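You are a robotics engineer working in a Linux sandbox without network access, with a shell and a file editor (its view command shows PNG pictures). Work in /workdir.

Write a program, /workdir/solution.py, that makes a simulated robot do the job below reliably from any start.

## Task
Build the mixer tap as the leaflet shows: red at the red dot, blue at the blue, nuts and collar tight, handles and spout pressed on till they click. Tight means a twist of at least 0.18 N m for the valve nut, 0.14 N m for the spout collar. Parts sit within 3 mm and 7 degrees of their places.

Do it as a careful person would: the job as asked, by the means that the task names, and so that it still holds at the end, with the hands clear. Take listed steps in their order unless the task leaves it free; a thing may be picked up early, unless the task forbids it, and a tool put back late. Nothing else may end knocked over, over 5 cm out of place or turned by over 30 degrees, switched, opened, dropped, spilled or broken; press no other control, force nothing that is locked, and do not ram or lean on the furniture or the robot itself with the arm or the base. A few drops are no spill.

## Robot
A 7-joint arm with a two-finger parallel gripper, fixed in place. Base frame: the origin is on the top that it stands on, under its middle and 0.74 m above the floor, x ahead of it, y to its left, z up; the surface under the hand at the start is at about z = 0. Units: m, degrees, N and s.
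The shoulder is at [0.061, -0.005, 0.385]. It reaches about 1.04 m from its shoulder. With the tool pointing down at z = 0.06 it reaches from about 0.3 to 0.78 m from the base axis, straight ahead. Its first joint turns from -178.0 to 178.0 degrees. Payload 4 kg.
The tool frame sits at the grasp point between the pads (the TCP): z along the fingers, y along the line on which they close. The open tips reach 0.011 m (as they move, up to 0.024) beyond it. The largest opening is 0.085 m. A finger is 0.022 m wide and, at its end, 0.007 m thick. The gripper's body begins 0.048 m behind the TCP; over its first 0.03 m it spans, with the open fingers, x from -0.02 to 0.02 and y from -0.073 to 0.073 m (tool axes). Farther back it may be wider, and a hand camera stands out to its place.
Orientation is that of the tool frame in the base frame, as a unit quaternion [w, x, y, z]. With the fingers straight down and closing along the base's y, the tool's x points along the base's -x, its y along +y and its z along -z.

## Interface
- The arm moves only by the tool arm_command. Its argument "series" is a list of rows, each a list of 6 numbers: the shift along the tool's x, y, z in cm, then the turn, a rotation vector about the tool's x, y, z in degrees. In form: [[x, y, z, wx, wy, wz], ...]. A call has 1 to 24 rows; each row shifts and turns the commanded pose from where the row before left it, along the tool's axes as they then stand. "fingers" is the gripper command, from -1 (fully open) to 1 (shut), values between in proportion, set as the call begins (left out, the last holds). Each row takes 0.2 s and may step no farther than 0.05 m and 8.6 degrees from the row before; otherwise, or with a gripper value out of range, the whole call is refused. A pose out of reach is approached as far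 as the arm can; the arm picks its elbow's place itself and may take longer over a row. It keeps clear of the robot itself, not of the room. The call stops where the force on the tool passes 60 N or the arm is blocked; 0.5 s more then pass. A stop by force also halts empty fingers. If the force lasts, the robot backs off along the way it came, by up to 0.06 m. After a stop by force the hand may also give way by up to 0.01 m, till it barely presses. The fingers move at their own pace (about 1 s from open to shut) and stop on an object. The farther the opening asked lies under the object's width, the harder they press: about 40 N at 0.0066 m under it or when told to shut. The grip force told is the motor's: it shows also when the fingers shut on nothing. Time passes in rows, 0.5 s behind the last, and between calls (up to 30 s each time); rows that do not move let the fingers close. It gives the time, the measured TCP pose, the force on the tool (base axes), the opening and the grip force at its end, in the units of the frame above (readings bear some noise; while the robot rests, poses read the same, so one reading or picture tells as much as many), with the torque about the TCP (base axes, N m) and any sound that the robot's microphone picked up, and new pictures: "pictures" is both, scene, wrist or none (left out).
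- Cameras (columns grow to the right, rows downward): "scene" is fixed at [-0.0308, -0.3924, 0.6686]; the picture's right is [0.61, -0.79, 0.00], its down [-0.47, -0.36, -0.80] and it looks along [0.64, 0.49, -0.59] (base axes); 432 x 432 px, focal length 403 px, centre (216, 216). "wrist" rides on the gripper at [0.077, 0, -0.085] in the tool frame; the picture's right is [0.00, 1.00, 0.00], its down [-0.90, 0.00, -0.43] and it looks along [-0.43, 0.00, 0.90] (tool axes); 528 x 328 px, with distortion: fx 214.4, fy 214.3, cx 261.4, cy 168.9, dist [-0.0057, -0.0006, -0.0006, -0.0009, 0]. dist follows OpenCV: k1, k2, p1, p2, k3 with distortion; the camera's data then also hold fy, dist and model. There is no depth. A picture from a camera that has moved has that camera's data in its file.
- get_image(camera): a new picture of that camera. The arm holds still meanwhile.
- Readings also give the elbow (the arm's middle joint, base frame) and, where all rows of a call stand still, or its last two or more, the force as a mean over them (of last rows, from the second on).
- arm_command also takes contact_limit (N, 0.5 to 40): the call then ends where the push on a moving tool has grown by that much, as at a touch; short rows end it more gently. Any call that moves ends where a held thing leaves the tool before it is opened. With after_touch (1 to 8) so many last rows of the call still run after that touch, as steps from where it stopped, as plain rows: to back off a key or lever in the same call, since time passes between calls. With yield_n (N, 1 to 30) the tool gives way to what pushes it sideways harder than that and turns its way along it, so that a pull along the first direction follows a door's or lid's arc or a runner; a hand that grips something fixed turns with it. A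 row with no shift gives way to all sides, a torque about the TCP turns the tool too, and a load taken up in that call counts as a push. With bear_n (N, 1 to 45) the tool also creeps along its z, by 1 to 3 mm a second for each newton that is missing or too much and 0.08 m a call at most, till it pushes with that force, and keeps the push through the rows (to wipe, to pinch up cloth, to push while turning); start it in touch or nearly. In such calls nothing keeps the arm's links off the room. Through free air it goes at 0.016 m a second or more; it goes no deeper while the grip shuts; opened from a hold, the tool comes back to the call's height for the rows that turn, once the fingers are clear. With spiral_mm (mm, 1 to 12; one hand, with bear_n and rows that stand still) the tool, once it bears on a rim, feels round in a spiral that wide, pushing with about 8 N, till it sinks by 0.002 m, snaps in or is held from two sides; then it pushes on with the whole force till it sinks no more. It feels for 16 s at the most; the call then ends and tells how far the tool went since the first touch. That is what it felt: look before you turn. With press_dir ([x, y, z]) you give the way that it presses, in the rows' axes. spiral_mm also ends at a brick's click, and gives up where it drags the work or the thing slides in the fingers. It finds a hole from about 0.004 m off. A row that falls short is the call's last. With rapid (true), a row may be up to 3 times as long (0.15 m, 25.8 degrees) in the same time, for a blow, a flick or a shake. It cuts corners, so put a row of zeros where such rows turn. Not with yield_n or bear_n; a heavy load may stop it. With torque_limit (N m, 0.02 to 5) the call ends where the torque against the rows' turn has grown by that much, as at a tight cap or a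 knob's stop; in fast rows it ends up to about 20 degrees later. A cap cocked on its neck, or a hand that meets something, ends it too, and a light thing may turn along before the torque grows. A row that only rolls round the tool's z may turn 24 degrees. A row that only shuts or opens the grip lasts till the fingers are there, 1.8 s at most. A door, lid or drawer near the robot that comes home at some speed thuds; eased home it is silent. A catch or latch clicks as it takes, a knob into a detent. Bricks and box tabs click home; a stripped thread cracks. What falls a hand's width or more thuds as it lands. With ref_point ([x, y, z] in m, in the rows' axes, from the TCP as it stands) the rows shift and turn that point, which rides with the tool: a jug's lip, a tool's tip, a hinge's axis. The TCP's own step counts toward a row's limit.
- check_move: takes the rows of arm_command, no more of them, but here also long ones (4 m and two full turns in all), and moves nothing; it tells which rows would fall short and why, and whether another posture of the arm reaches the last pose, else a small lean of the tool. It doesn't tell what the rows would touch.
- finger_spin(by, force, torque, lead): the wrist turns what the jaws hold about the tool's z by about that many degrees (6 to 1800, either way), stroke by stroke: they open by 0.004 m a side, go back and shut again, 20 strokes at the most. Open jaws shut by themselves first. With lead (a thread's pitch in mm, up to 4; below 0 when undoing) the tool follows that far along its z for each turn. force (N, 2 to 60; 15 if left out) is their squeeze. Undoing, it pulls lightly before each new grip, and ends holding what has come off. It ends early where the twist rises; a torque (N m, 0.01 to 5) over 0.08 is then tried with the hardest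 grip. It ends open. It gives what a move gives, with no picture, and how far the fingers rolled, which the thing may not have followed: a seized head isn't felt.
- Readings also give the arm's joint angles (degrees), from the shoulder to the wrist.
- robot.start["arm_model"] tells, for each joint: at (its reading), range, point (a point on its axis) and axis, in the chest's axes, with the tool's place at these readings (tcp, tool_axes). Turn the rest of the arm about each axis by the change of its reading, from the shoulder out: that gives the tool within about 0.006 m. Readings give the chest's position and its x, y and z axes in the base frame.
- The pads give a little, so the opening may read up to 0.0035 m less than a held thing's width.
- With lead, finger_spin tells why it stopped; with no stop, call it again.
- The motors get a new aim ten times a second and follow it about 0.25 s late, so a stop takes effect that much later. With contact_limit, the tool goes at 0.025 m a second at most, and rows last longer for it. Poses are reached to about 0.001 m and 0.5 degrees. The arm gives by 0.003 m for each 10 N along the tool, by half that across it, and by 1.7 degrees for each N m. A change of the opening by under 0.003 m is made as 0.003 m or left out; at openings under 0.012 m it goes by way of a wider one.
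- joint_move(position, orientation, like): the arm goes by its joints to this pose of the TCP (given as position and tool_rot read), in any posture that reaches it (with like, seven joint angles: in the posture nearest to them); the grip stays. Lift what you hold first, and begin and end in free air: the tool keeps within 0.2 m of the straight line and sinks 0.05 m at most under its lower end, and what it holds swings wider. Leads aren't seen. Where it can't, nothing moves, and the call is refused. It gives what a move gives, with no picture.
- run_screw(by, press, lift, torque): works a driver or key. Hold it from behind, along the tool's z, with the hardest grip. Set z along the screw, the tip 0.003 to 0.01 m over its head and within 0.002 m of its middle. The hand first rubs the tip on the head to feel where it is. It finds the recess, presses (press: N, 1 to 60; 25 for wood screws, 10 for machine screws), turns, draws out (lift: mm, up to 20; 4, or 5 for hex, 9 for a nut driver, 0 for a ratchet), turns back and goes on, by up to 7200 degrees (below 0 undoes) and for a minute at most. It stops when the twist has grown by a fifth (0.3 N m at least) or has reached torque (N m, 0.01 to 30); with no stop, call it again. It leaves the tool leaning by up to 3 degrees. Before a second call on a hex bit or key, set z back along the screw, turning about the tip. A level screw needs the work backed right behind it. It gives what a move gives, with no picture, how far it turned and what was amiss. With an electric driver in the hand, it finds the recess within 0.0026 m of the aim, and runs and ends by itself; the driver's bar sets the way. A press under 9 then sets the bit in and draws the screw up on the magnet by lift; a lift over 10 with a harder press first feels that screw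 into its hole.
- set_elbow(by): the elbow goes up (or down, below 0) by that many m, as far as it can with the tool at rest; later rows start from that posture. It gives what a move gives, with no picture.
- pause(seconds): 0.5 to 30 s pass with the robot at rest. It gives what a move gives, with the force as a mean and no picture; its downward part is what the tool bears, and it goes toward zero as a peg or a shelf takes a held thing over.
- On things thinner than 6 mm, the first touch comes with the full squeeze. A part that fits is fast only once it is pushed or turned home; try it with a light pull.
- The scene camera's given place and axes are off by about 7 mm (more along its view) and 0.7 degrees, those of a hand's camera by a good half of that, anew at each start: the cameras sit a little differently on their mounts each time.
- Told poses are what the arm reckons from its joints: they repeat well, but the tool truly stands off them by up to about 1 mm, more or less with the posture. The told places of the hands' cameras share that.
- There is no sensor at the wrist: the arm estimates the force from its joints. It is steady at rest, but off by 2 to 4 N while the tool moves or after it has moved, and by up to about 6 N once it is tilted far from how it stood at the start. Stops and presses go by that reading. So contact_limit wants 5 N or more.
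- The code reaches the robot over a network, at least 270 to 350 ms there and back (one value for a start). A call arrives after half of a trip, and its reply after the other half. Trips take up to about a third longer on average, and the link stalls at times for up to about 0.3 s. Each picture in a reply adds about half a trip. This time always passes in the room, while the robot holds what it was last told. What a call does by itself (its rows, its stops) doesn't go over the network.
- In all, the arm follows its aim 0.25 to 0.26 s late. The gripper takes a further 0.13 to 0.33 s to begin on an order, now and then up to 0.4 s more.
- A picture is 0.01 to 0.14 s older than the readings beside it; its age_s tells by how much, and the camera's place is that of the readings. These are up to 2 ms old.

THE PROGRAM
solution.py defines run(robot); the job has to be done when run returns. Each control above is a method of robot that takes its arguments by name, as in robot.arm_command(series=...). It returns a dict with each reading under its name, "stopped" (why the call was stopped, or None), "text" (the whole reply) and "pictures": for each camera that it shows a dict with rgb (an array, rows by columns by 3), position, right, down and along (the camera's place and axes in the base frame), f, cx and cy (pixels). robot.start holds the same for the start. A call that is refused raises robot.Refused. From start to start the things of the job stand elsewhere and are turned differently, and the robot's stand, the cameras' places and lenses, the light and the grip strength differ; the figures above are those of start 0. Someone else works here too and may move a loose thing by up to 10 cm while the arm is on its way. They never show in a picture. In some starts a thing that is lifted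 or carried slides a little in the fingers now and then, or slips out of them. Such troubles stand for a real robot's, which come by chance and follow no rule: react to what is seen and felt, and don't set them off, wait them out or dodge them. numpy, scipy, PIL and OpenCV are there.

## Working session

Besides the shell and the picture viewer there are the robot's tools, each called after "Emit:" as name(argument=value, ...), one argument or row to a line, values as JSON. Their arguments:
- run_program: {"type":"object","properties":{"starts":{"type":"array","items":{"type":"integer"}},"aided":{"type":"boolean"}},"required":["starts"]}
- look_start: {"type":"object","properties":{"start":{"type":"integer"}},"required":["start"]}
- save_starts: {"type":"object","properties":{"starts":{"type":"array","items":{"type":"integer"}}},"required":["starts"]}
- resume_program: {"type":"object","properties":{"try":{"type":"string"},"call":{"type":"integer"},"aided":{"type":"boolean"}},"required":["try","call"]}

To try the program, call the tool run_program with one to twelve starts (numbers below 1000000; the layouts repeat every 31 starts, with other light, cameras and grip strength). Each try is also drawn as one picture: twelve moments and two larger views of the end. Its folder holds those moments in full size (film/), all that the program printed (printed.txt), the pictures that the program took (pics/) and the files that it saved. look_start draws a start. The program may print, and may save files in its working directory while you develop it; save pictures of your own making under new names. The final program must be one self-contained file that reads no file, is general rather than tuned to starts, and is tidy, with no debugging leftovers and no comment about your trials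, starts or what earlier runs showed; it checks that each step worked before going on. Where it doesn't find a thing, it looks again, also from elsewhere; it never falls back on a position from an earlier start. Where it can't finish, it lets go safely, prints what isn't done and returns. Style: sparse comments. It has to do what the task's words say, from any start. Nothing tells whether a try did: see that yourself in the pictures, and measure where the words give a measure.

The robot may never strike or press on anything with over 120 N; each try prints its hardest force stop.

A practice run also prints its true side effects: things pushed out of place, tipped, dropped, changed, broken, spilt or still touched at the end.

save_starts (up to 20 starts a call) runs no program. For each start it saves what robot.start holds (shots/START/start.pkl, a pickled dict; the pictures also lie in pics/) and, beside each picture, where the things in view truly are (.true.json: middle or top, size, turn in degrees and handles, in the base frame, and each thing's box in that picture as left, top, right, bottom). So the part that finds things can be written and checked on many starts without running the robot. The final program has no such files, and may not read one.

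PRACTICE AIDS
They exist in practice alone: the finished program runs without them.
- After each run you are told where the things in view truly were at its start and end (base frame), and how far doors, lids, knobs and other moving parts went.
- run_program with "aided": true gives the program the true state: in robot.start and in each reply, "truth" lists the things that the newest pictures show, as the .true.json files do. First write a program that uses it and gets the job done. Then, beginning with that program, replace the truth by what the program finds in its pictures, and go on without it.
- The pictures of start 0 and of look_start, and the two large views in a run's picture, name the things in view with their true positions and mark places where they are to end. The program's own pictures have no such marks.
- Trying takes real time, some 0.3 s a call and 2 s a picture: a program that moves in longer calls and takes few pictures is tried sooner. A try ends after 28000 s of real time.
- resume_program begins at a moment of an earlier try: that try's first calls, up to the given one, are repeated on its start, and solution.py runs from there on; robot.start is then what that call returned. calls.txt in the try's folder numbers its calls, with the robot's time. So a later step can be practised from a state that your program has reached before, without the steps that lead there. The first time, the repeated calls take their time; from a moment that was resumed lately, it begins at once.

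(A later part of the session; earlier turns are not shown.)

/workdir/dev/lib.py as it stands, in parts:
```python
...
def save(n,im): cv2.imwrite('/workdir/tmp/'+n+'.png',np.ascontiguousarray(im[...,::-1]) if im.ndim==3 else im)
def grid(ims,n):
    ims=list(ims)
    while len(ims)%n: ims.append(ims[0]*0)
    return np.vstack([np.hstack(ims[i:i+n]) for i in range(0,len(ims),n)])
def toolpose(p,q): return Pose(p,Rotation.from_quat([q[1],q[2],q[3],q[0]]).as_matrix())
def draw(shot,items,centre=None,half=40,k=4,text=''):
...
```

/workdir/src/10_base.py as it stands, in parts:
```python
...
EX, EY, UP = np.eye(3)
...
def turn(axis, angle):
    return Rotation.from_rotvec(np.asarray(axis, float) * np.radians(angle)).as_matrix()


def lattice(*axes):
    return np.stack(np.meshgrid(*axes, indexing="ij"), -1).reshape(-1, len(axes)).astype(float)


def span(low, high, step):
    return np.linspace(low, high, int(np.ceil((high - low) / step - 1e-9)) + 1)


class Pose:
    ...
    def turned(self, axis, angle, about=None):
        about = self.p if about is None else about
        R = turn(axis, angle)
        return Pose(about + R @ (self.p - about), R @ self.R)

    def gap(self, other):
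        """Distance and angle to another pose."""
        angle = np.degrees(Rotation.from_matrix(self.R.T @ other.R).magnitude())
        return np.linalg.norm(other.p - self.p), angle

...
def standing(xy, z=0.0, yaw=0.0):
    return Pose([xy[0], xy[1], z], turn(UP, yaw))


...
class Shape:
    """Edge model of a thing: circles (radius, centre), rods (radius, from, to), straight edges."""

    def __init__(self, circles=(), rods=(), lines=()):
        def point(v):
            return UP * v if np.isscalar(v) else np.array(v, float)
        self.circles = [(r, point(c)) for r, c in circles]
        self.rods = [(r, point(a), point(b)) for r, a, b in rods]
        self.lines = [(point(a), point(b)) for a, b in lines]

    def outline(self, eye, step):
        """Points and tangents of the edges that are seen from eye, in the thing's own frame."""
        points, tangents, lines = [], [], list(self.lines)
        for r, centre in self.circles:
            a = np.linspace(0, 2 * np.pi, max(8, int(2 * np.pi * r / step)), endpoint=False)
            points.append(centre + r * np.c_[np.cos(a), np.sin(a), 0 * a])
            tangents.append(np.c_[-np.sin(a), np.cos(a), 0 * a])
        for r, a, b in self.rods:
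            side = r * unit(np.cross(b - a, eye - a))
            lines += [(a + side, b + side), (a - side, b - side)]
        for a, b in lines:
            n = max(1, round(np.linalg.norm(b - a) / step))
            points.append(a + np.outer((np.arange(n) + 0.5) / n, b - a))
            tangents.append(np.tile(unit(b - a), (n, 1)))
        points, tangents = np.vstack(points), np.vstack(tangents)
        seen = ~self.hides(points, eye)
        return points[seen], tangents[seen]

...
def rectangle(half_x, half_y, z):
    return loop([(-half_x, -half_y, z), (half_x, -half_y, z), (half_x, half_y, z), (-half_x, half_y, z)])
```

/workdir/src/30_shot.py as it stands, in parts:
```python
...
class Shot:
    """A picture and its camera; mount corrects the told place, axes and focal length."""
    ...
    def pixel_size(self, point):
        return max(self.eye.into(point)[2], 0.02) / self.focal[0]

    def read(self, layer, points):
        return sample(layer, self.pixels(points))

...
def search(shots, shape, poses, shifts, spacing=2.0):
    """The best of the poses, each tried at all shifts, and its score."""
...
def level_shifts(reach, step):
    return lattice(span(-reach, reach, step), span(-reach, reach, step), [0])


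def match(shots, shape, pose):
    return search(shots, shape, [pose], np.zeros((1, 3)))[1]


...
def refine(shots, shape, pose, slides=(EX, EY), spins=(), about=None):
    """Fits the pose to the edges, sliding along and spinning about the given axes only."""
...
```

View /workdir/tmp/scenes0.png

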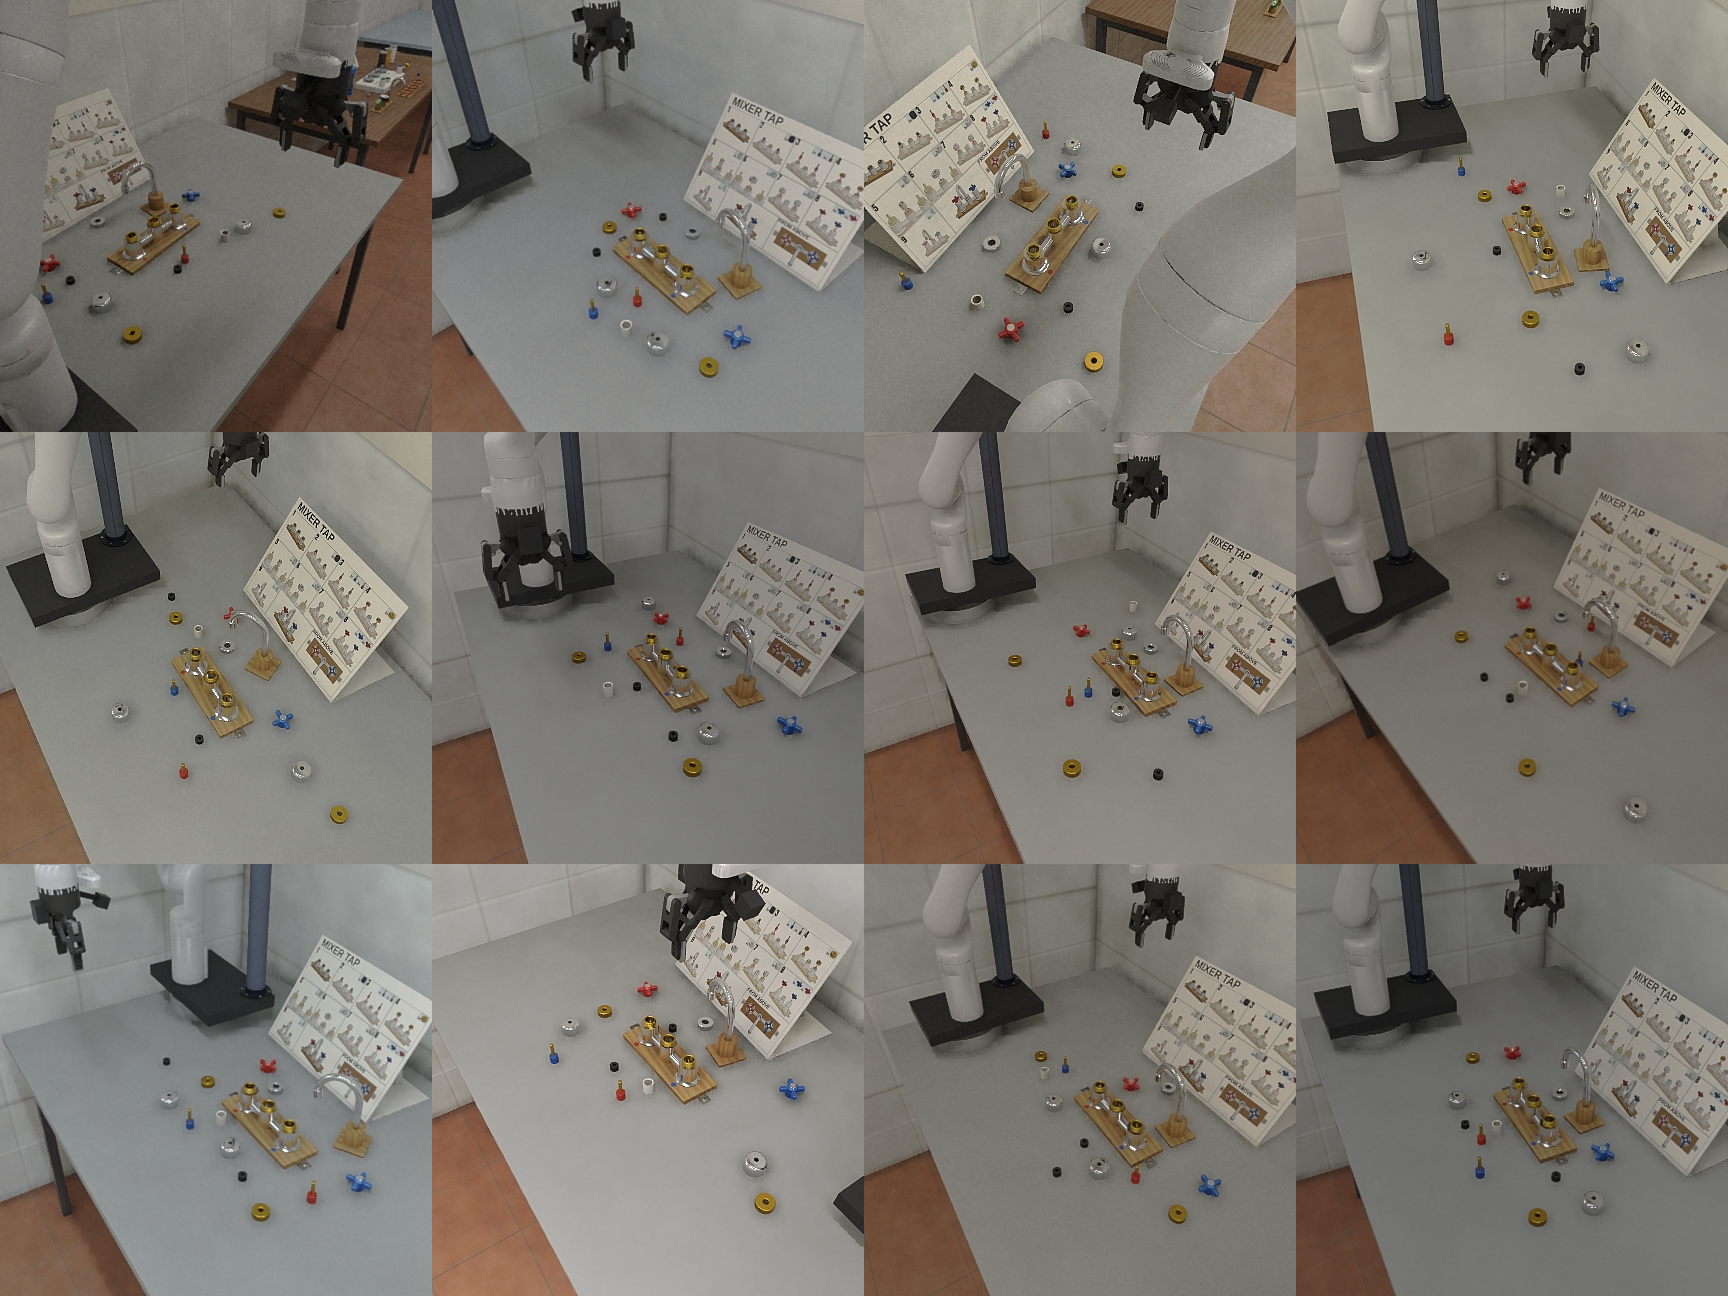

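```bash
cd /workdir && cat dev/vis0.py tmp/t.py; cat solution.py | tail -60; ls runs/012_start3 runs/012_start3/*/ | head -50; cat runs/012_start3/notes.txt | cut -c1-260 | tail -40
```

```text
import sys; sys.path.insert(0,'/workdir/dev')
from explib import *
from scipy.optimize import least_squares
from scipy import ndimage as ndi
class V:
    def __init__(s,pic,m=np.zeros(9)):
        s.pic=pic; s.rgb=pic['rgb']; s.R0=np.c_[pic['right'],pic['down'],pic['along']]; s.p0=np.array(pic['position']); s.set(m)
        s.im=s.rgb.astype(np.float32)
    def set(s,m):
        pic=s.pic
        s.R=s.R0@Ro.from_rotvec(m[3:6]).as_matrix(); s.p=s.p0+s.R0@m[:3]
        s.f=np.array([pic['f'],pic.get('fy',pic['f'])])*(1+m[6]); s.c=np.array([pic['cx'],pic['cy']])+m[7:9]; s.k=pic.get('dist',np.zeros(5))
    def proj(s,P):
        q=(np.asarray(P)-s.p)@s.R; x=q[...,0]/q[...,2];y=q[...,1]/q[...,2];r=x*x+y*y;k=s.k
        g=1+k[0]*r+k[1]*r*r
        return np.stack([x*g+2*k[2]*x*y+k[3]*(r+2*x*x),y*g+k[2]*(r+2*y*y)+2*k[3]*x*y],-1)*s.f+s.c
    def ray(s,uv):
        K=np.array([[s.f[0],0,s.c[0]],[0,s.f[1],s.c[1]],[0,0,1]])
        n=cv2.undistortPoints(np.array(uv,float).reshape(-1,1,2),K,np.array(s.k))[:,0]
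        return np.c_[n,np.ones(len(n))]@s.R.T
    def hit(s,uv,z):
        r=s.ray(uv); return s.p+r*((z-s.p[2])/r[:,2:])
    def ortho(s,c,z,half,res):
        g=np.arange(-half,half+res/2,res); X,Y=np.meshgrid(g,-g)
        uv=s.proj(np.stack([X+c[0],Y+c[1],X*0+z],-1)).astype(np.float32)
        return cv2.remap(s.rgb,uv[...,0],uv[...,1],cv2.INTER_CUBIC)
def tri(vs,uvs):
    A=np.zeros((3,3));b=np.zeros(3)
    for v,uv in zip(vs,uvs):
        r=v.ray(uv)[0];r/=np.linalg.norm(r);M=np.eye(3)-np.outer(r,r);A+=M;b+=M@v.p
    return np.linalg.solve(A,b)
def save(n,im): cv2.imwrite('/workdir/tmp/'+n+'.png',np.ascontiguousarray(im[...,::-1]) if im.ndim==3 else im)
def grid(ims,n):
    ims=list(ims)
    while len(ims)%n: ims.append(ims[0]*0)
    return np.vstack([np.hstack(ims[i:i+n]) for i in range(0,len(ims),n)])
def zoom(im,k): return cv2.resize(im,None,fx=k,fy=k,interpolation=cv2.INTER_CUBIC)
def plane(v,o,ex,ey,xr,yr,res,step=0.02,lab=1000):
    X,Y=np.meshgrid(np.arange(xr[0],xr[1],res),np.arange(yr[1],yr[0],-res))
    uv=v.proj(np.array(o)+X[...,None]*ex+Y[...,None]*ey).astype(np.float32)
    im=cv2.remap(v.rgb,uv[...,0],uv[...,1],cv2.INTER_CUBIC); im=(255*(im/255.)**0.65).astype(np.uint8)
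    for x in np.arange(np.ceil(xr[0]/step)*step,xr[1],step):
        u=int(round((x-xr[0])/res)); cv2.putText(im,'%d'%round(x*lab),(u-8,10),0,0.35,(0,255,255))
        for y in np.arange(np.ceil(yr[0]/step)*step,yr[1],step):
            w=int(round((yr[1]-y)/res)); cv2.circle(im,(u,w),1,(0,255,0),-1); cv2.putText(im,'%d'%round(y*lab),(0,w+4),0,0.35,(0,255,255))
    return im
import sys; sys.path.insert(0,'/workdir/dev')
from lib import *
from scipy.optimize import minimize
m=np.load('tmp/m3b.npy')
L=[]
for r in ('005','007','008','009','011'):
    L+=[l for l in pickle.load(open(f'runs/{r}_start3/log.pkl','rb')) if l[3]['rgb'].shape[1]==528 and (r not in('008','009') or l[6]=='pre')]
shots=[Shot(l[3],m,toolpose(l[0],l[1]),l[5] if len(l)>5 else .085) for l in L]
def sc(s,sh,pose):
    P,T=sh.outline(pose.into(s.eye.p),0.7*s.pixel_size(pose.p));P=pose.out(P);n=s.normals(P,T@pose.R.T);px=s.pixels(P)
    g=np.linalg.norm(sample(s.dx,px)*n[:,:1]+sample(s.dy,px)*n[:,1:],axis=1)
    return (np.sqrt(g)*sample(s.open,px)).mean()
def handle(g):
    hub,ht,cap,cz,ar,az,al=g
    return Shape([(hub,0.0005),(cap,cz)],[(hub,0,ht)]+[(ar,turn(UP,a)@[0.012,0,az],turn(UP,a)@[al,0,az]) for a in (0,90,180,270)])
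def spout(g):
    r,R,zc,ze,ra,za=g
    P=[(0,0,0.048)]+[(R-R*np.cos(a),0,zc+R*np.sin(a)) for a in np.linspace(0,np.pi,11)]+[(2*R,0,za)]
    return Shape([],[(r,a,b) for a,b in zip(P,P[1:])]+[(ra,(2*R,0,za),(2*R,0,ze))])
M=dict(
seal=((.488,.194,0),lambda g:Shape([(g[0],0.0005),(g[0],g[1]),(g[2],g[1])],[(g[0],0,g[1])]),[9.7,14,3.7]),
cart=((.704,.035,0),lambda g:Shape([(g[0],0.0005),(g[0],g[1]),(g[2],g[3])],[(g[0],0,g[1]),(g[2],g[1],g[3])]),[10,19,4,53]),
nut=((.284,.22,0),lambda g:Shape([(g[0],0.0005),(g[0],g[1]),(g[2],g[1])],[(g[0],0,g[1])]),[17.8,14,5.5]),
bush=((.332,.407,0),lambda g:Shape([(g[0],0.0005),(g[0],g[1]),(g[2],g[1])],[(g[0],0,g[1])]),[11,27,8]),
collar=((.406,.396,0),lambda g:Shape([(g[0],0.0005),(g[0],g[1]),(g[2],g[1])],[(g[0],0,g[1])]),[19.3,14,9]),
shroud=((.474,.024,0),lambda g:Shape([(g[0],0.0005),(g[3],g[4]),(g[2],0.027)],[(g[0],0,g[1])]),[22,21,5,20,25]),
handle=((.283,.304,9),handle,[12,24,7.5,28,5.5,18.5,25]),
block=((.573,.391,-12),lambda g:Shape([(g[0],g[1]),(g[0],g[3])],[(g[0],0,g[1])],rectangle(g[2],g[2],g[3])),[19,48,35,6]),
spout=((.573,.391,168),spout,[8,46,119,95,10,112]),
)
ims=[]
for name,(c,f,g) in M.items():
    pose=standing(c,0,c[2]);top=pose.out([0.045,0,0.13]) if name=='spout' else pose.p+[0,0,.015]
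    ss=sorted([s for s,l in zip(shots,L) if s.sees(top) and (name=='spout' or s.sees(pose.p)) and (name not in('spout','block') or len(l)<7 or l[6]!='pre')],key=lambda s:np.linalg.norm(s.eye.p-top))[:9 if name in('spout','block') else 5]
    def P(x):
        p=standing(np.array(c[:2])+x[:2]/1e3,0,c[2]+x[2]*(name in('spout','block')))
        return p.turned(p.R[:,1],1.0) if name=='spout' else p
    x0=np.r_[0,0,0,g]
    r=minimize(lambda x:-sum(sc(s,f(x[3:]/1e3),P(x)) for s in ss)+0.002*((x-x0)**2).sum(),x0,method='Powell',bounds=[(v-5,v+5) if name=='spout' else (v-2.5,v+2.5) for v in x0],options=dict(xtol=0.03,ftol=1e-3))
    print(name,np.round(r.x,1),[round(match([s],f(r.x[3:]/1e3),P(r.x)),2) for s in ss])
    for s in ss[:4]:
        h=int((0.08 if name=='spout' else 0.05 if name=='block' else 0.035)/s.pixel_size(top));ims.append(cv2.resize(draw(s,[(f(r.x[3:]/1e3),P(r.x))],top,h,100/h),(200,200)))
save('a',grid(ims,8))
        d=s.r.get_image(camera=cam); s.T=d['truth']; s.log.append((s.d['position'],s.d['tool_rot'],s.d['joint angles'],d['pictures'][cam],d['truth'],s.d['width'],tag))
        pickle.dump(s.log,open('log.pkl','wb'))
        if name:
            t=s.near(name); note('   TRUE',tag,t and (t['centre'],t['yaw'],t['tilt'],t['foot_top_z']))
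    def near(s,name,p=None):
        p=s.p if p is None else p
        c=[t for t in s.T if t['name']==name]
        return min(c,key=lambda t:np.linalg.norm(np.array(t['centre'][:2])-p[:2])) if c else None
    def over(s,xy,z,R,h=0.24):
        if s.p[2]<h-0.01: s.go(np.r_[s.p[:2],h])
        s.swing(np.r_[xy,h],R); s.go(np.r_[xy,z],R)
    def settle(s,p,R,tol=0.0004):
        for i in range(6):
            e=p-s.p
            if np.linalg.norm(e[:2])<tol and abs(e[2])<0.001: break
            s.go(s.p+e*0.6,R)
        note('   settle',i,(p-s.p)*1e3)
    def pick(s,name,xy,w,ztip,R,squeeze=None):
        s.over(xy,0.09,R); s.grip(w+0.02); s.snap('pre'); xy=np.array(s.near(name)['centre'][:2])
        p=np.r_[xy,ztip+tip(w)]; s.go(p,R); s.settle(p,R)
        note('grip',name,brief(s.grip(0 if squeeze is None else w-squeeze))); s.go(np.r_[xy,0.1],R); note(brief(s.d)); s.snap('held',name)
    def cmd(s,tag,series,**kw):
        d=s.take(s.r.arm_command(series=series,**kw)); note(tag,brief(d)); return d
S=np.array([(0.4356,0.2797),(0.5107,0.2796),(0.5858,0.2795)]);TOP=0.075
Z=[[0]*6]
def run(robot):
    a=X(robot); R=down(90)
    a.swing([0.51,0.2,0.3],R); a.go([0.51,0.2,0.15],R); p0=a.p.copy()
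    def c(rows): a.take(robot.arm_command(series=rows)); return np.round((a.p-p0)*1e3,1).tolist()
    note('updown',[c([[0,0,-0.5,0,0,0],[0,0,0.5,0,0,0]]) for i in range(5)])
    note('updown+0.3',[c([[-0.03,0,-0.5,0,0,0],[0,0,0.5,0,0,0]]) for i in range(8)]); p0=p0+[0,0.0024,0]
    note('diag+0.3',[c([[-0.53,0.5,-0.5,0,0,0],[0.5,-0.5,0.5,0,0,0]]) for i in range(8)]); p0=p0+[0,0.0024,0]
    note('diagslow+0.3',[c([[-0.53,0.5,-0.5,0,0,0]]+[[0.1,-0.1,0.1,0,0,0]]*5) for i in range(8)]); p0=p0+[0,0.0024,0]
    note('wait',[c([[0]*6]*5) for i in range(3)])
    note('+0.5',[c([[-0.05,0,0,0,0,0]]) for i in range(8)]); p0=p0+[0,0.004,0]
    note('y+0.5',[c([[0,0.05,0,0,0,0]]) for i in range(8)])
    a.pick('spout bush',[0.332,0.407],0.022,0.014,down(140),0.004)
    a.over(S[1],TOP+0.014+tip(.02)+0.004,R); a.settle(np.r_[S[1],a.p[2]],R)
    note('ins',brief(a.go(np.r_[S[1],TOP+tip(.02)-0.001],R,step=0.003,contact_limit=5)))
    a.grip(0.035)
    a.pick('spout collar',[0.406,0.396],0.039,0.003,down(90))
    a.over(S[1],0.11,R); a.settle(np.r_[S[1],a.p[2]],R)
    note('ins',brief(a.go(np.r_[S[1],TOP+0.0],R,step=0.003,contact_limit=5))); a.snap('in','spout collar')
    z=a.p[2]
    for i in range(10):
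        a.grip(0.049); a.swing(np.r_[S[1],z],down(190)); a.grip(0.035)
        d=a.cmd('turn',[[0,0,0.005,0,0,12]]*12,torque_limit=0.3); note(d['ft_torque'],d['stopped'],np.degrees(np.arctan2(a.R[1,0],a.R[0,0]))); z-=0.0006; a.snap('t','spout collar')
        if d['stopped']: break
    for lim in (0.3,0.3,2,2):
        a.grip(0.049); a.swing(np.r_[S[1],z],down(190)); a.grip(0.0)
        d=a.cmd('tight',[[0,0,0,0,0,2 if lim<1 else 5]]*20,torque_limit=lim); note(d['ft_torque'],d['stopped'],np.degrees(np.arctan2(a.R[1,0],a.R[0,0]))); a.snap('t','spout collar')
    a.grip(0.05); a.go(np.r_[S[1],0.26])
    B=[0.5735,0.391];R=down(168)
    a.over(B,0.22,R,0.26); a.snap('pre','swan spout');a.go(np.r_[B,0.128],R);a.settle(np.r_[B,0.128],R); a.snap('pre','swan spout');note(brief(a.grip(0))); a.snap('grip','swan spout')
    note(brief(a.go(np.r_[B,0.18],R,step=0.005))); a.go(np.r_[B,0.26],R); a.snap('held','swan spout'); note(a.near('spout block'))
    R=down(270); a.over(S[1],0.21,R,0.26); a.settle(np.r_[S[1],0.207],R); a.snap('above','swan spout')
    note('ins',brief(a.go(np.r_[S[1],0.15],R,step=0.003,contact_limit=5))); a.snap('in','swan spout')
    for f in (10,20,30,40):
        a.cmd('bear',Z*8,bear_n=f); a.snap('bear','swan spout')
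    note('open',brief(a.grip(0.05))); a.go(np.r_[S[1],0.28],R); a.snap('rel','swan spout')
runs/012_start3:
calls.txt
film
film.png
log.pkl
notes.txt
pics
printed.txt
solution.py

runs/012_start3/film/:
00_0s.png
01_17s.png
02_42s.png
03_60s.png
04_76s.png
05_99s.png
06_119s.png
07_152s.png
08_183s.png
09_221s.png
10_280s.png
11_323s.png

runs/012_start3/pics/:
000_scene.json
000_scene.png
000_wrist.json
000_wrist.png
070_wrist.json
070_wrist.png
079_wrist.json
079_wrist.png
097_wrist.json
097_wrist.png
101_wrist.json
101_wrist.png
113_wrist.json
113_wrist.png
119_wrist.json
119_wrist.png
126_wrist.json
126_wrist.png
132_wrist.json
132_wrist.png
138_wrist.json
138_wrist.png
144_wrist.json
144_wrist.png
150_wrist.json
turn 214.0 [0.5105, 0.2801, 0.0923] [-11.9, -7.5, 2.9] 0.0375 22.6 | joints allow a turn about the tool's z of: [60.0, -360.0]
[0.1, 0.1, 0.13] None -134.20489787868857
   TRUE t ([0.51, 0.28, 0.072], -119.0, 0, [0.065, 0.079])
turn 225.5 [0.5139, 0.2732, 0.0928] [0.1, -1.1, 0.3] 0.0387 26.7 | joints allow a turn about the tool's z of: [130.0, -310.0] | stopped in row 7: the torque grew by the amount asked; the commanded pose is now the measured one
[0.01, -0.15, -0.02] stopped in row 7: the torque grew by the amount asked; the commanded pose is now the measured one -59.17844404788398
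   TRUE t ([0.51, 0.28, 0.072], -120.0, 0, [0.065, 0.079])
tight 236.8 [0.5109, 0.2795, 0.0919] [0.1, -0.2, 1.2] 0.0384 49.7 | joints allow a turn about the tool's z of: [160.0, -280.0]
[0.1, 0.04, -0.01] None -30.12875217067271
   TRUE t ([0.51, 0.28, 0.072], -160.0, 0, [0.065, 0.079])
tight 248.7 [0.5108, 0.2794, 0.0917] [0.7, 0.1, 0.4] 0.0381 50.2 | joints allow a turn about the tool's z of: [160.0, -280.0]
[0.22, -0.06, 0.02] None -30.017798696806466
   TRUE t ([0.51, 0.28, 0.072], 163.0, 0, [0.065, 0.079])
tight 260.4 [0.5098, 0.2801, 0.0922] [-1.3, 0.0, 0.4] 0.0387 47.9 | joints allow a turn about the tool's z of: [100.0, -340.0]
[0.03, 0.05, 0.5] None -89.35167996826834
   TRUE t ([0.51, 0.28, 0.071], 90.0, 0, [0.064, 0.078])
tight 273.5 [0.5098, 0.28, 0.0923] [0.3, -0.1, 0.1] 0.0387 49.1 | joints allow a turn about the tool's z of: [100.0, -340.0]
[0.12, 0.01, 0.47] None -89.10890338201634
   TRUE t ([0.51, 0.28, 0.071], 90.0, 0, [0.064, 0.078])
   TRUE pre ([0.528, 0.401, 0.089], -102.0, 1, [0.006, 0.173])
   settle 1 [ 0.2 -0.1 -0.9]
   TRUE pre ([0.528, 0.401, 0.089], -102.0, 1, [0.006, 0.173])
288.0 [0.5733, 0.3909, 0.1285] [-0.2, 0.1, -0.1] 0.0161 49.4 | mean force: [-0.18, 0.17, -0.04] | joints allow a turn about the tool's z of: [150.0, -240.0]
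   TRUE grip ([0.528, 0.401, 0.089], -102.0, 1, [0.006, 0.173])
291.6 [0.5736, 0.3905, 0.1801] [0.3, 0.0, -1.7] 0.0161 49.5 | joints allow a turn about the tool's z of: [150.0, -240.0]
   TRUE held ([0.528, 0.401, 0.221], -102.0, 1, [0.138, 0.304])
{'name': 'spout block', 'centre': [0.574, 0.391, 0.024], 'size': [0.07, 0.07, 0.048], 'yaw': -12.0, 'tilt': 0, 'foot_top_z': [0.0, 0.048]}
   settle 3 [ 0.2  0.1 -0.4]
   TRUE above ([0.51, 0.233, 0.168], 0.0, 1, [0.085, 0.252])
ins 305.7 [0.5108, 0.2797, 0.1686] [-1.0, 0.6, 0.4] 0.0161 49.4 | joints allow a turn about the tool's z of: [280.0, -160.0] | stopped in row 15: the force on the tool changed by as much as was asked; the commanded pose now lies on the row's line, as far along
   TRUE in ([0.51, 0.233, 0.13], -1.0, 1, [0.047, 0.213])
bear 308.8 [0.5112, 0.2798, 0.1684] [-2.7, -0.2, 9.3] 0.0161 50.0 | mean force: [-2.56, -0.33, 8.81] | joints allow a turn about the tool's z of: [280.0, -160.0]
   TRUE bear ([0.51, 0.233, 0.13], -1.0, 1, [0.047, 0.213])
bear 311.8 [0.512, 0.28, 0.1682] [-4.5, -2.1, 19.3] 0.0161 49.5 | mean force: [-4.26, -1.84, 18.1] | joints allow a turn about the tool's z of: [280.0, -160.0]
   TRUE bear ([0.511, 0.233, 0.129], -1.0, 1, [0.047, 0.212])
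bear 314.8 [0.51, 0.2811, 0.1669] [-7.4, -2.2, 28.9] 0.0161 49.5 | mean force: [-7.24, -2.45, 27.77] | joints allow a turn about the tool's z of: [280.0, -160.0] | heard: snap
   TRUE bear ([0.509, 0.234, 0.129], -1.0, 0, [0.047, 0.211])
bear 317.7 [0.5103, 0.2818, 0.159] [-9.7, -2.0, 28.9] 0.0161 49.6 | mean force: [-11.17, -3.32, 35.01] | joints allow a turn about the tool's z of: [280.0, -160.0]
   TRUE bear ([0.509, 0.234, 0.129], -1.0, 0, [0.047, 0.211])
open 320.3 [0.5102, 0.2818, 0.1589] [0.0, -0.1, 0.8] 0.0496 0.0 | mean force: [-0.21, 0.02, 0.86] | joints allow a turn about the tool's z of: [280.0, -160.0]
   TRUE rel ([0.509, 0.234, 0.129], -1.0, 0, [0.047, 0.211])
```

```bash
cd /workdir && cat > tmp/t.py <<'E'
import sys; sys.path.insert(0,'/workdir/dev')
from lib import *
L=[l for l in pickle.load(open('runs/007_start3/log.pkl','rb')) if l[3]['rgb'].shape[1]==528]+[l for l in pickle.load(open('runs/005_start3/log.pkl','rb')) if l[3]['rgb'].shape[1]==528]
print(len(L))
save('a',grid([l[3]['rgb'] for l in L[::max(1,len(L)//9)][:9]],3))
E
python tmp/t.py; grep -h -o "stopped in row.*" runs/0*/notes.txt | sed 's/[0-9]\+/N/g' | sort | uniq -c | cut -c1-400; python - <<'E'
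import pickle
d=pickle.load(open('/workdir/shots/3/start.pkl','rb'))
print({k:v for k,v in d.items() if k not in('pictures','text')})
E
```

```text
42
      1 stopped in row N: it sank and bears again, or is held from two sides; the commanded pose is now the measured one
      9 stopped in row N: the force on the tool changed by as much as was asked; the commanded pose now lies on the row's line, as far along as the tool got
      1 stopped in row N: the torque grew by the amount asked; the commanded pose is now the measured one
      1 stopped in row N: the torque grew by the amount asked; the commanded pose is now the measured one -N.N
{'stopped': None, 't': 0.0, 'position': [0.3123, 0.4049, 0.3442], 'tool_rot': [0.0, 0.0, 1.0, 0.0], 'force': [0.0, 0.0, 0.0], 'ft_torque': [0.0, 0.0, 0.0], 'width': 0.0853, 'grasp_force': 0.1, 'joint angles': [54.4, 26.0, -5.4, 84.6, 2.5, 69.5, 119.9], 'elbow': [0.1709, 0.1459, 0.763], 'chest position': [0.0001, -0.0001, 0.3848], 'chest axes': [[1.0, 0.0, 0.0], [0.0, 1.0, 0.0], [0.0, 0.0, 1.0]], 'arm_model': {'at': [54.38, 25.96, -5.39, 84.63, 2.54, 69.52, 119.87], 'range': [[-175.0, 175.0], [-126.0, 126.0], [-175.0, 175.0], [2.0, 145.0], [-175.0, 175.0], [-117.0, 117.0], [-175.0, 175.0]], 'point': [[0.06, 0.0, -0.1283], [0.0644, -0.0031, 0.0], [0.1232, 0.068, 0.1892], [0.1713, 0.1461, 0.3786], [0.2632, 0.3187, 0.306], [0.3125, 0.4048, 0.269], [0.3124, 0.4049, 0.1015]], 'axis': [[0.0, 0.0, 1.0], [-0.8129, 0.5825, 0.0], [-0.2549, -0.3558, -0.8991], [-0.8584, 0.5113, 0.0411], [-0.467, -0.8122, 0.3497], [-0.867, 0.4983, -0.0004], [-0.0004, 0.0, 1.0]], 'slides': [False, False, False, False, False, False, False], 'tcp': [0.3125, 0.4048, -0.0405], 'tool_axes': [[-1.0, 0.0003, -0.0004], [0.0003, 1.0, 0.0], [0.0004, 0.0, -1.0]]}}
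```

View /workdir/tmp/a.png

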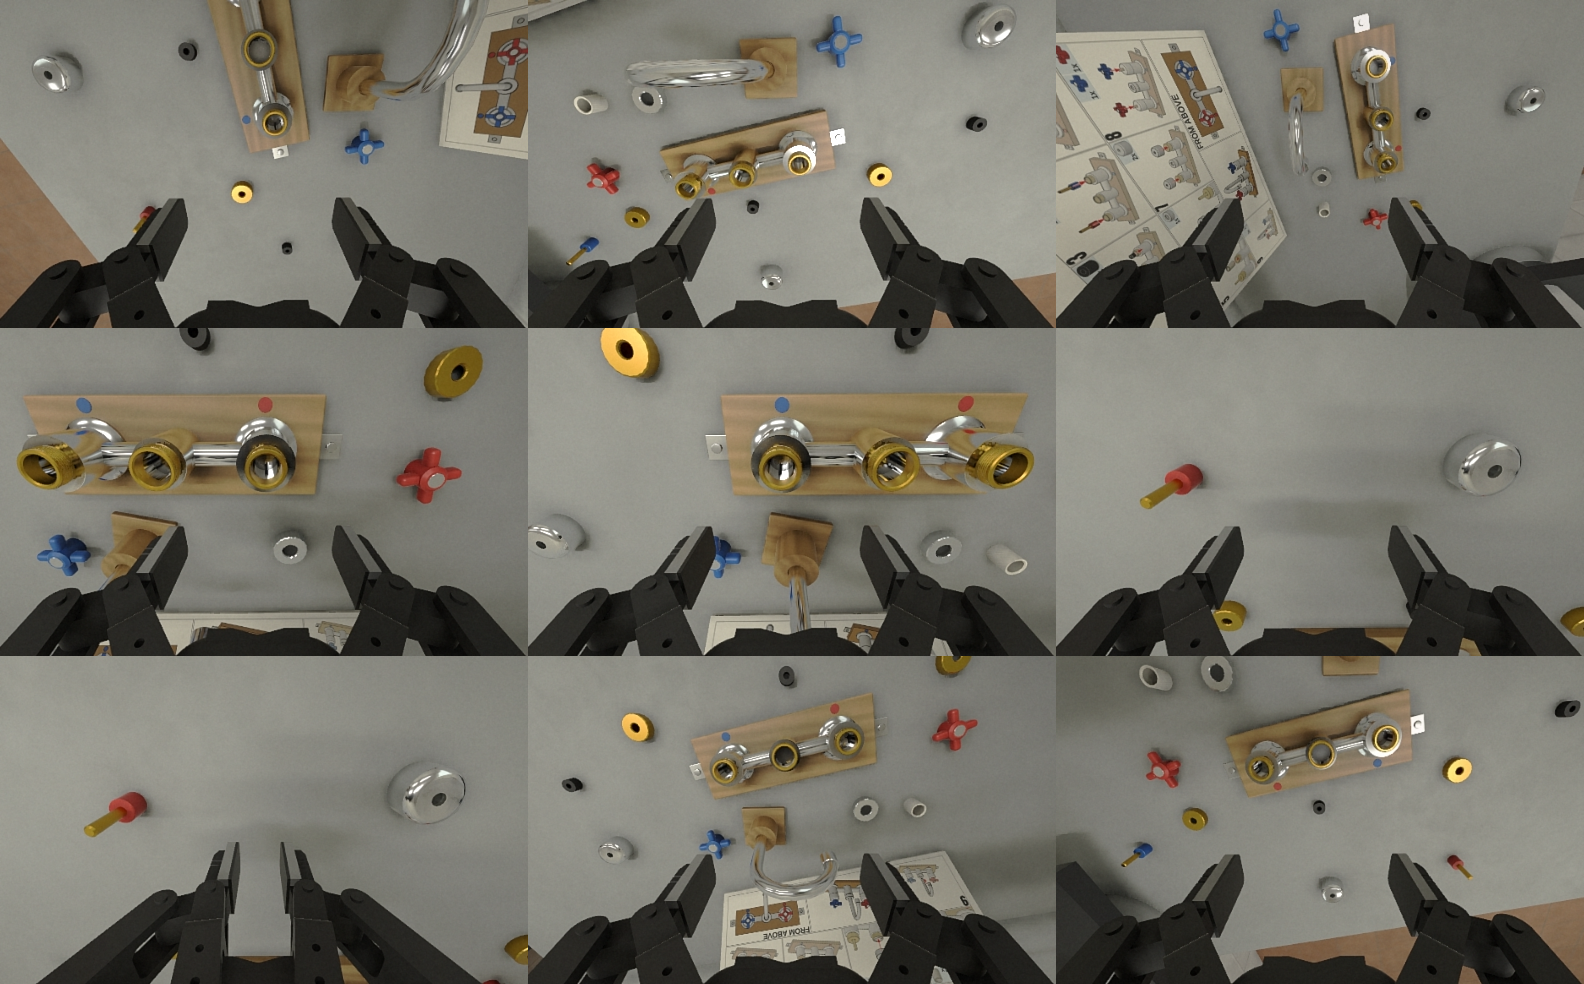

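```bash
cd /workdir && git init -q 2>/dev/null; mv src/20_kit.py src/25_hand.py && cat > src/20_kit.py <<'E'
# ---------------------------------------------------------------- the kit

@dataclass(frozen=True, eq=False)
class Kind:
    """A sort of part. Its frame is at its foot; it is gripped with the finger tips at height tips."""
    name: str
    colour: str
    shape: Shape
    height: float
    width: float
    tips: float
    period: float = 0.0


def ring(radius, height, hole):
    return Shape([(radius, 0.0005), (radius, height), (hole, height)], [(radius, 0, height)])


def cartridge(colour):
    shape = Shape([(0.0098, 0.0005), (0.0098, 0.019), (0.0039, 0.053)], [(0.0098, 0, 0.019), (0.0039, 0.019, 0.053)])
    return Kind(colour + " cartridge", colour, shape, 0.054, 0.008, 0.034)


def handle(colour):
    arms = [(0.0055, turn(UP, a) @ [0.012, 0, 0.0178], turn(UP, a) @ [0.026, 0, 0.0178]) for a in range(0, 360, 90)]
    shape = Shape([(0.0123, 0.0005), (0.0072, 0.0277)], [(0.0123, 0, 0.0245)] + arms)
    return Kind(colour + " handle", colour, shape, 0.028, 0.054, 0.008, 90)


def swan_neck():
    arch = [(0.046 - 0.046 * np.cos(a), 0, 0.111 + 0.046 * np.sin(a)) for a in np.linspace(0, np.pi, 11)]
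    bends = [(0, 0, 0.042)] + arch + [(0.092, 0, 0.106)]
    return Shape([], [(0.008, a, b) for a, b in zip(bends, bends[1:])] + [(0.0105, bends[-1], (0.092, 0, 0.088))])


SEAL = Kind("seal", "black", ring(0.0098, 0.0138, 0.0037), 0.014, 0.0195, 0.007)
NUT = Kind("nut", "brass", ring(0.0174, 0.0138, 0.0062), 0.014, 0.035, 0.003)
BUSH = Kind("bush", "pale", ring(0.0111, 0.0265, 0.0086), 0.027, 0.0222, 0.014)
COLLAR = Kind("collar", "pale", ring(0.019, 0.0137, 0.009), 0.014, 0.0385, 0.003)
SHROUD = Kind("shroud", "pale", Shape([(0.0222, 0.0005), (0.0197, 0.0257), (0.0049, 0.027)], [(0.0222, 0, 0.02)]),
              0.027, 0.044, 0.008)
CARTRIDGES = {colour: cartridge(colour) for colour in ("red", "blue")}
HANDLES = {colour: handle(colour) for colour in ("red", "blue")}
SPOUT = Kind("spout", "pale", swan_neck(), 0.166, 0.016, 0.098, 360)
SMALL_PARTS = [SEAL, SEAL, NUT, NUT, SHROUD, SHROUD, BUSH, COLLAR, *CARTRIDGES.values(), *HANDLES.values()]

BLOCK_PLATE, BLOCK_TOP = 0.006, 0.047
BLOCK = Shape([(0.0215, BLOCK_TOP), (0.0215, BLOCK_PLATE)], [(0.0215, 0, BLOCK_TOP)], rectangle(0.035, 0.035, BLOCK_PLATE))

# The board's frame: x along it, the coloured dots towards -y.
BOARD_HALF, BOARD_TOP, SOCKET_PITCH, RIM = (0.124, 0.0445), 0.014, 0.075, 0.0711
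DOTS = np.array([(-SOCKET_PITCH, -0.0366, BOARD_TOP), (SOCKET_PITCH, -0.0366, BOARD_TOP)])
SOCKET_RADII = {-SOCKET_PITCH: (0.01405, 0.0106), 0.0: (0.0151, 0.012), SOCKET_PITCH: (0.01405, 0.0106)}
BOARD = Shape([(0.0059, dot) for dot in DOTS] + [(r, (x, 0, RIM)) for x, radii in SOCKET_RADII.items() for r in radii],
              [(radii[0], (x, 0, BOARD_TOP), (x, 0, RIM)) for x, radii in SOCKET_RADII.items()],
              rectangle(*BOARD_HALF, BOARD_TOP), bare=True)


E
python - <<'E'
import re
p='/workdir/src/10_base.py'; s=open(p).read()
s=s.replace('''    """Edge model of a thing: circles (radius, centre), rods (radius, from, to), straight edges."""

    def __init__(self, circles=(), rods=(), lines=()):''','''    """Edge model of a thing: circles (radius, centre), rods (radius, from, to), straight edges.
    The rods of a bare shape only hide what is behind them."""

    def __init__(self, circles=(), rods=(), lines=(), bare=False):''')
s=s.replace('''        self.lines = [(point(a), point(b)) for a, b in lines]
''','''        self.lines = [(point(a), point(b)) for a, b in lines]
        self.bare = bare
''')
s=s.replace('''        for r, a, b in self.rods:
            side =''','''        for r, a, b in [] if self.bare else self.rods:
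            side =''')
open(p,'w').write(s)
E
cat > src/40_find.py <<'E'
# ---------------------------------------------------------------- finding things

def peaks(values, size, count):
    """Indices of the highest local maxima."""
    places = np.argwhere((values == ndimage.maximum_filter(values, size)) & (values > 0))
    return places[np.argsort(-values[tuple(places.T)])[:count]]


def board_guesses(shot, count=3):
    """Poses at which a board-sized patch of wood lies on the table."""
    cell = 0.008
    xs, ys = span(-0.3, 0.9, cell), span(-0.84, 0.84, cell)
    ground = lattice(xs, ys, [BOARD_TOP]).reshape(len(xs), len(ys), 3)
    wood = shot.read(shot.colour["wood"] * shot.open, ground)
    window = lattice(*[np.arange(-20, 21) * cell] * 2, [0])
    yaws, scores = np.arange(0, 180, 7.5), []
    for yaw in yaws:
        beyond = (np.abs(window @ turn(UP, yaw))[:, :2] - BOARD_HALF).max(1).reshape(41, 41)
        inside, around = (beyond < 0) & (beyond > -0.02), (beyond > 0.004) & (beyond < 0.03)
        scores.append(cv2.filter2D(wood, -1, inside / inside.sum() - around / around.sum()))
    best, which = np.max(scores, axis=0), np.argmax(scores, axis=0)
    return [standing((xs[i], ys[j]), 0, yaws[which[i, j]]) for i, j in peaks(best - 0.15, 9, count)]


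def find_board(shot):
    """The likeliest pose of the board in one picture, and its score."""
    best = (None, 0.0)
    for guess in board_guesses(shot):
        poses = [guess.turned(UP, flip + a) for flip in (0, 180) for a in span(-7.5, 7.5, 1.5)]
        pose, _ = search([shot], BOARD, poses, level_shifts(0.014, 0.002), 4.0)
        for flip in (0, 180):
            fitted = refine([shot], BOARD, pose.turned(UP, flip), (EX, EY, UP), (UP,))
            score = match([shot], BOARD, fitted)
            if score > best[1]:
                best = (fitted, score)
    return best


E
cat > tmp/t.py <<'E'
import sys; sys.path.insert(0,'/workdir/dev')
from lib import *
ims=[];B={}
for n in range(31):
    d=pickle.load(open(f'shots/{n}/start.pkl','rb'))
    t=time.time(); s=Shot(d['pictures']['scene']); p,sc=find_board(s)
    w=Shot(d['pictures']['wrist'],None,toolpose(d['position'],d['tool_rot']),d['width']); p2,sc2=find_board(w)
    if p is None: print(n,'none',sc2); continue
    B[n]=(p.p,p.yaw)
    print(n,p.p,round(p.yaw),round(sc,2),'r %.3f'%np.hypot(p.p[0]-.06,p.p[1]),'wrist',round(sc2,2),p2 and np.round(p2.gap(p),3),round(time.time()-t,1),np.round(d['position'],2))
    h=int(0.17/s.pixel_size(p.p)); ims.append(cv2.resize(draw(s,[(BOARD,p)],p.p,h,100/h,str(n)),(200,200)))
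save('a',grid(ims,8)); pickle.dump(B,open('tmp/boards.pkl','wb'))
E
python tmp/t.py
```

```text
0 [ 0.5083  0.2233 -0.0081] 0 0.56 r 0.501 wrist 0.73 [0.019 0.335] 1.1 [ 0.52 -0.16  0.37]
1 [ 0.5646  0.2606 -0.0073] 1 0.67 r 0.568 wrist 0.66 [0.02  0.494] 0.7 [0.29 0.36 0.36]
2 [ 0.4456  0.2875 -0.0098] 1 0.66 r 0.481 wrist 0.69 [0.021 0.921] 0.8 [0.54 0.08 0.36]
3 [ 0.5185  0.2893 -0.0046] -1 0.71 r 0.542 wrist 0.74 [0.017 0.834] 0.8 [0.31 0.4  0.34]
4 [0.4677 0.177  0.009 ] -1 0.66 r 0.444 wrist 0.15 [  0.078 117.649] 0.8 [0.19 0.41 0.36]
5 [0.5078 0.1689 0.01  ] -1 0.67 r 0.479 wrist 0.75 [0.011 0.65 ] 0.8 [ 0.52 -0.1   0.3 ]
6 [0.5722 0.2836 0.0122] -1 0.66 r 0.585 wrist 0.72 [0.021 0.501] 0.7 [0.36 0.41 0.33]
7 [0.4673 0.2889 0.0012] 0 0.68 r 0.499 wrist 0.75 [0.011 0.48 ] 0.7 [0.24 0.43 0.37]
8 [ 0.1686  0.5688 -0.0083] 90 0.63 r 0.579 wrist 0.0 None 0.5 [0.47 0.27 0.37]
9 [0.5962 0.2228 0.001 ] -180 0.7 r 0.581 wrist 0.65 [0.01  0.748] 0.7 [0.46 0.26 0.39]
10 [0.5733 0.1803 0.0141] -1 0.65 r 0.544 wrist 0.57 [0.026 0.722] 0.7 [0.34 0.42 0.33]
11 [0.5596 0.2238 0.0181] -1 0.69 r 0.547 wrist 0.66 [0.016 0.466] 1.0 [0.28 0.37 0.35]
12 [0.4391 0.2837 0.0003] 45 0.61 r 0.473 wrist 0.63 [0.014 0.133] 0.9 [0.24 0.35 0.34]
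13 [ 0.2619  0.5087 -0.0002] -135 0.64 r 0.547 wrist 0.8 [0.011 0.584] 1.2 [0.39 0.38 0.3 ]
14 [0.4488 0.2116 0.0105] 1 0.62 r 0.443 wrist 0.63 [0.021 0.732] 1.2 [0.45 0.1  0.39]
15 [0.4499 0.0825 0.0126] -134 0.66 r 0.399 wrist 0.66 [0.029 0.535] 0.8 [0.4  0.26 0.28]
16 [0.4488 0.2631 0.0166] 1 0.66 r 0.469 wrist 0.72 [0.024 1.001] 0.8 [0.56 0.04 0.34]
17 [ 0.478  -0.0884  0.004 ] -46 0.56 r 0.427 wrist 0.61 [0.01  0.485] 0.7 [ 0.37 -0.37  0.36]
18 [ 0.5518  0.2171 -0.0018] 0 0.61 r 0.538 wrist 0.71 [0.016 0.277] 0.7 [ 0.53 -0.11  0.37]
19 [ 0.5137  0.2842 -0.0027] 0 0.66 r 0.535 wrist 0.65 [0.014 0.448] 0.7 [0.43 0.18 0.36]
20 [ 0.2128 -0.4708  0.0152] -90 0.64 r 0.495 wrist 0.73 [0.02  0.111] 0.8 [ 0.26 -0.33  0.28]
21 [0.4714 0.2268 0.0124] -135 0.68 r 0.470 wrist 0.66 [0.023 0.354] 0.7 [0.32 0.42 0.33]
22 [0.5763 0.2294 0.0174] 0 0.64 r 0.565 wrist 0.63 [0.023 0.028] 0.8 [0.24 0.35 0.32]
23 [0.4711 0.2334 0.0109] 0 0.61 r 0.473 wrist 0.53 [0.023 0.164] 0.8 [ 0.52 -0.16  0.29]
24 [0.4671 0.229  0.0093] 0 0.66 r 0.467 wrist 0.42 [0.018 0.494] 0.7 [0.19 0.49 0.31]
25 [ 0.5226  0.2371 -0.0017] 0 0.61 r 0.520 wrist 0.38 [0.017 0.18 ] 0.8 [ 0.51 -0.25  0.3 ]
26 [0.5437 0.1872 0.0035] -1 0.64 r 0.519 wrist 0.7 [0.019 1.19 ] 1.1 [ 0.52 -0.15  0.38]
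27 [ 0.4705  0.2339 -0.0129] 1 0.67 r 0.472 wrist 0.68 [0.025 0.765] 1.1 [0.48 0.06 0.33]
28 [0.5684 0.2182 0.0145] 1 0.54 r 0.553 wrist 0.53 [0.017 1.433] 1.5 [0.19 0.4  0.33]
29 [0.4634 0.2728 0.0082] 45 0.61 r 0.487 wrist 0.61 [0.02  0.684] 1.6 [0.21 0.38 0.36]
30 [ 0.3772  0.2221 -0.0094] 45 0.67 r 0.387 wrist 0.78 [0.022 0.109] 1.2 [0.48 0.25 0.37]
```

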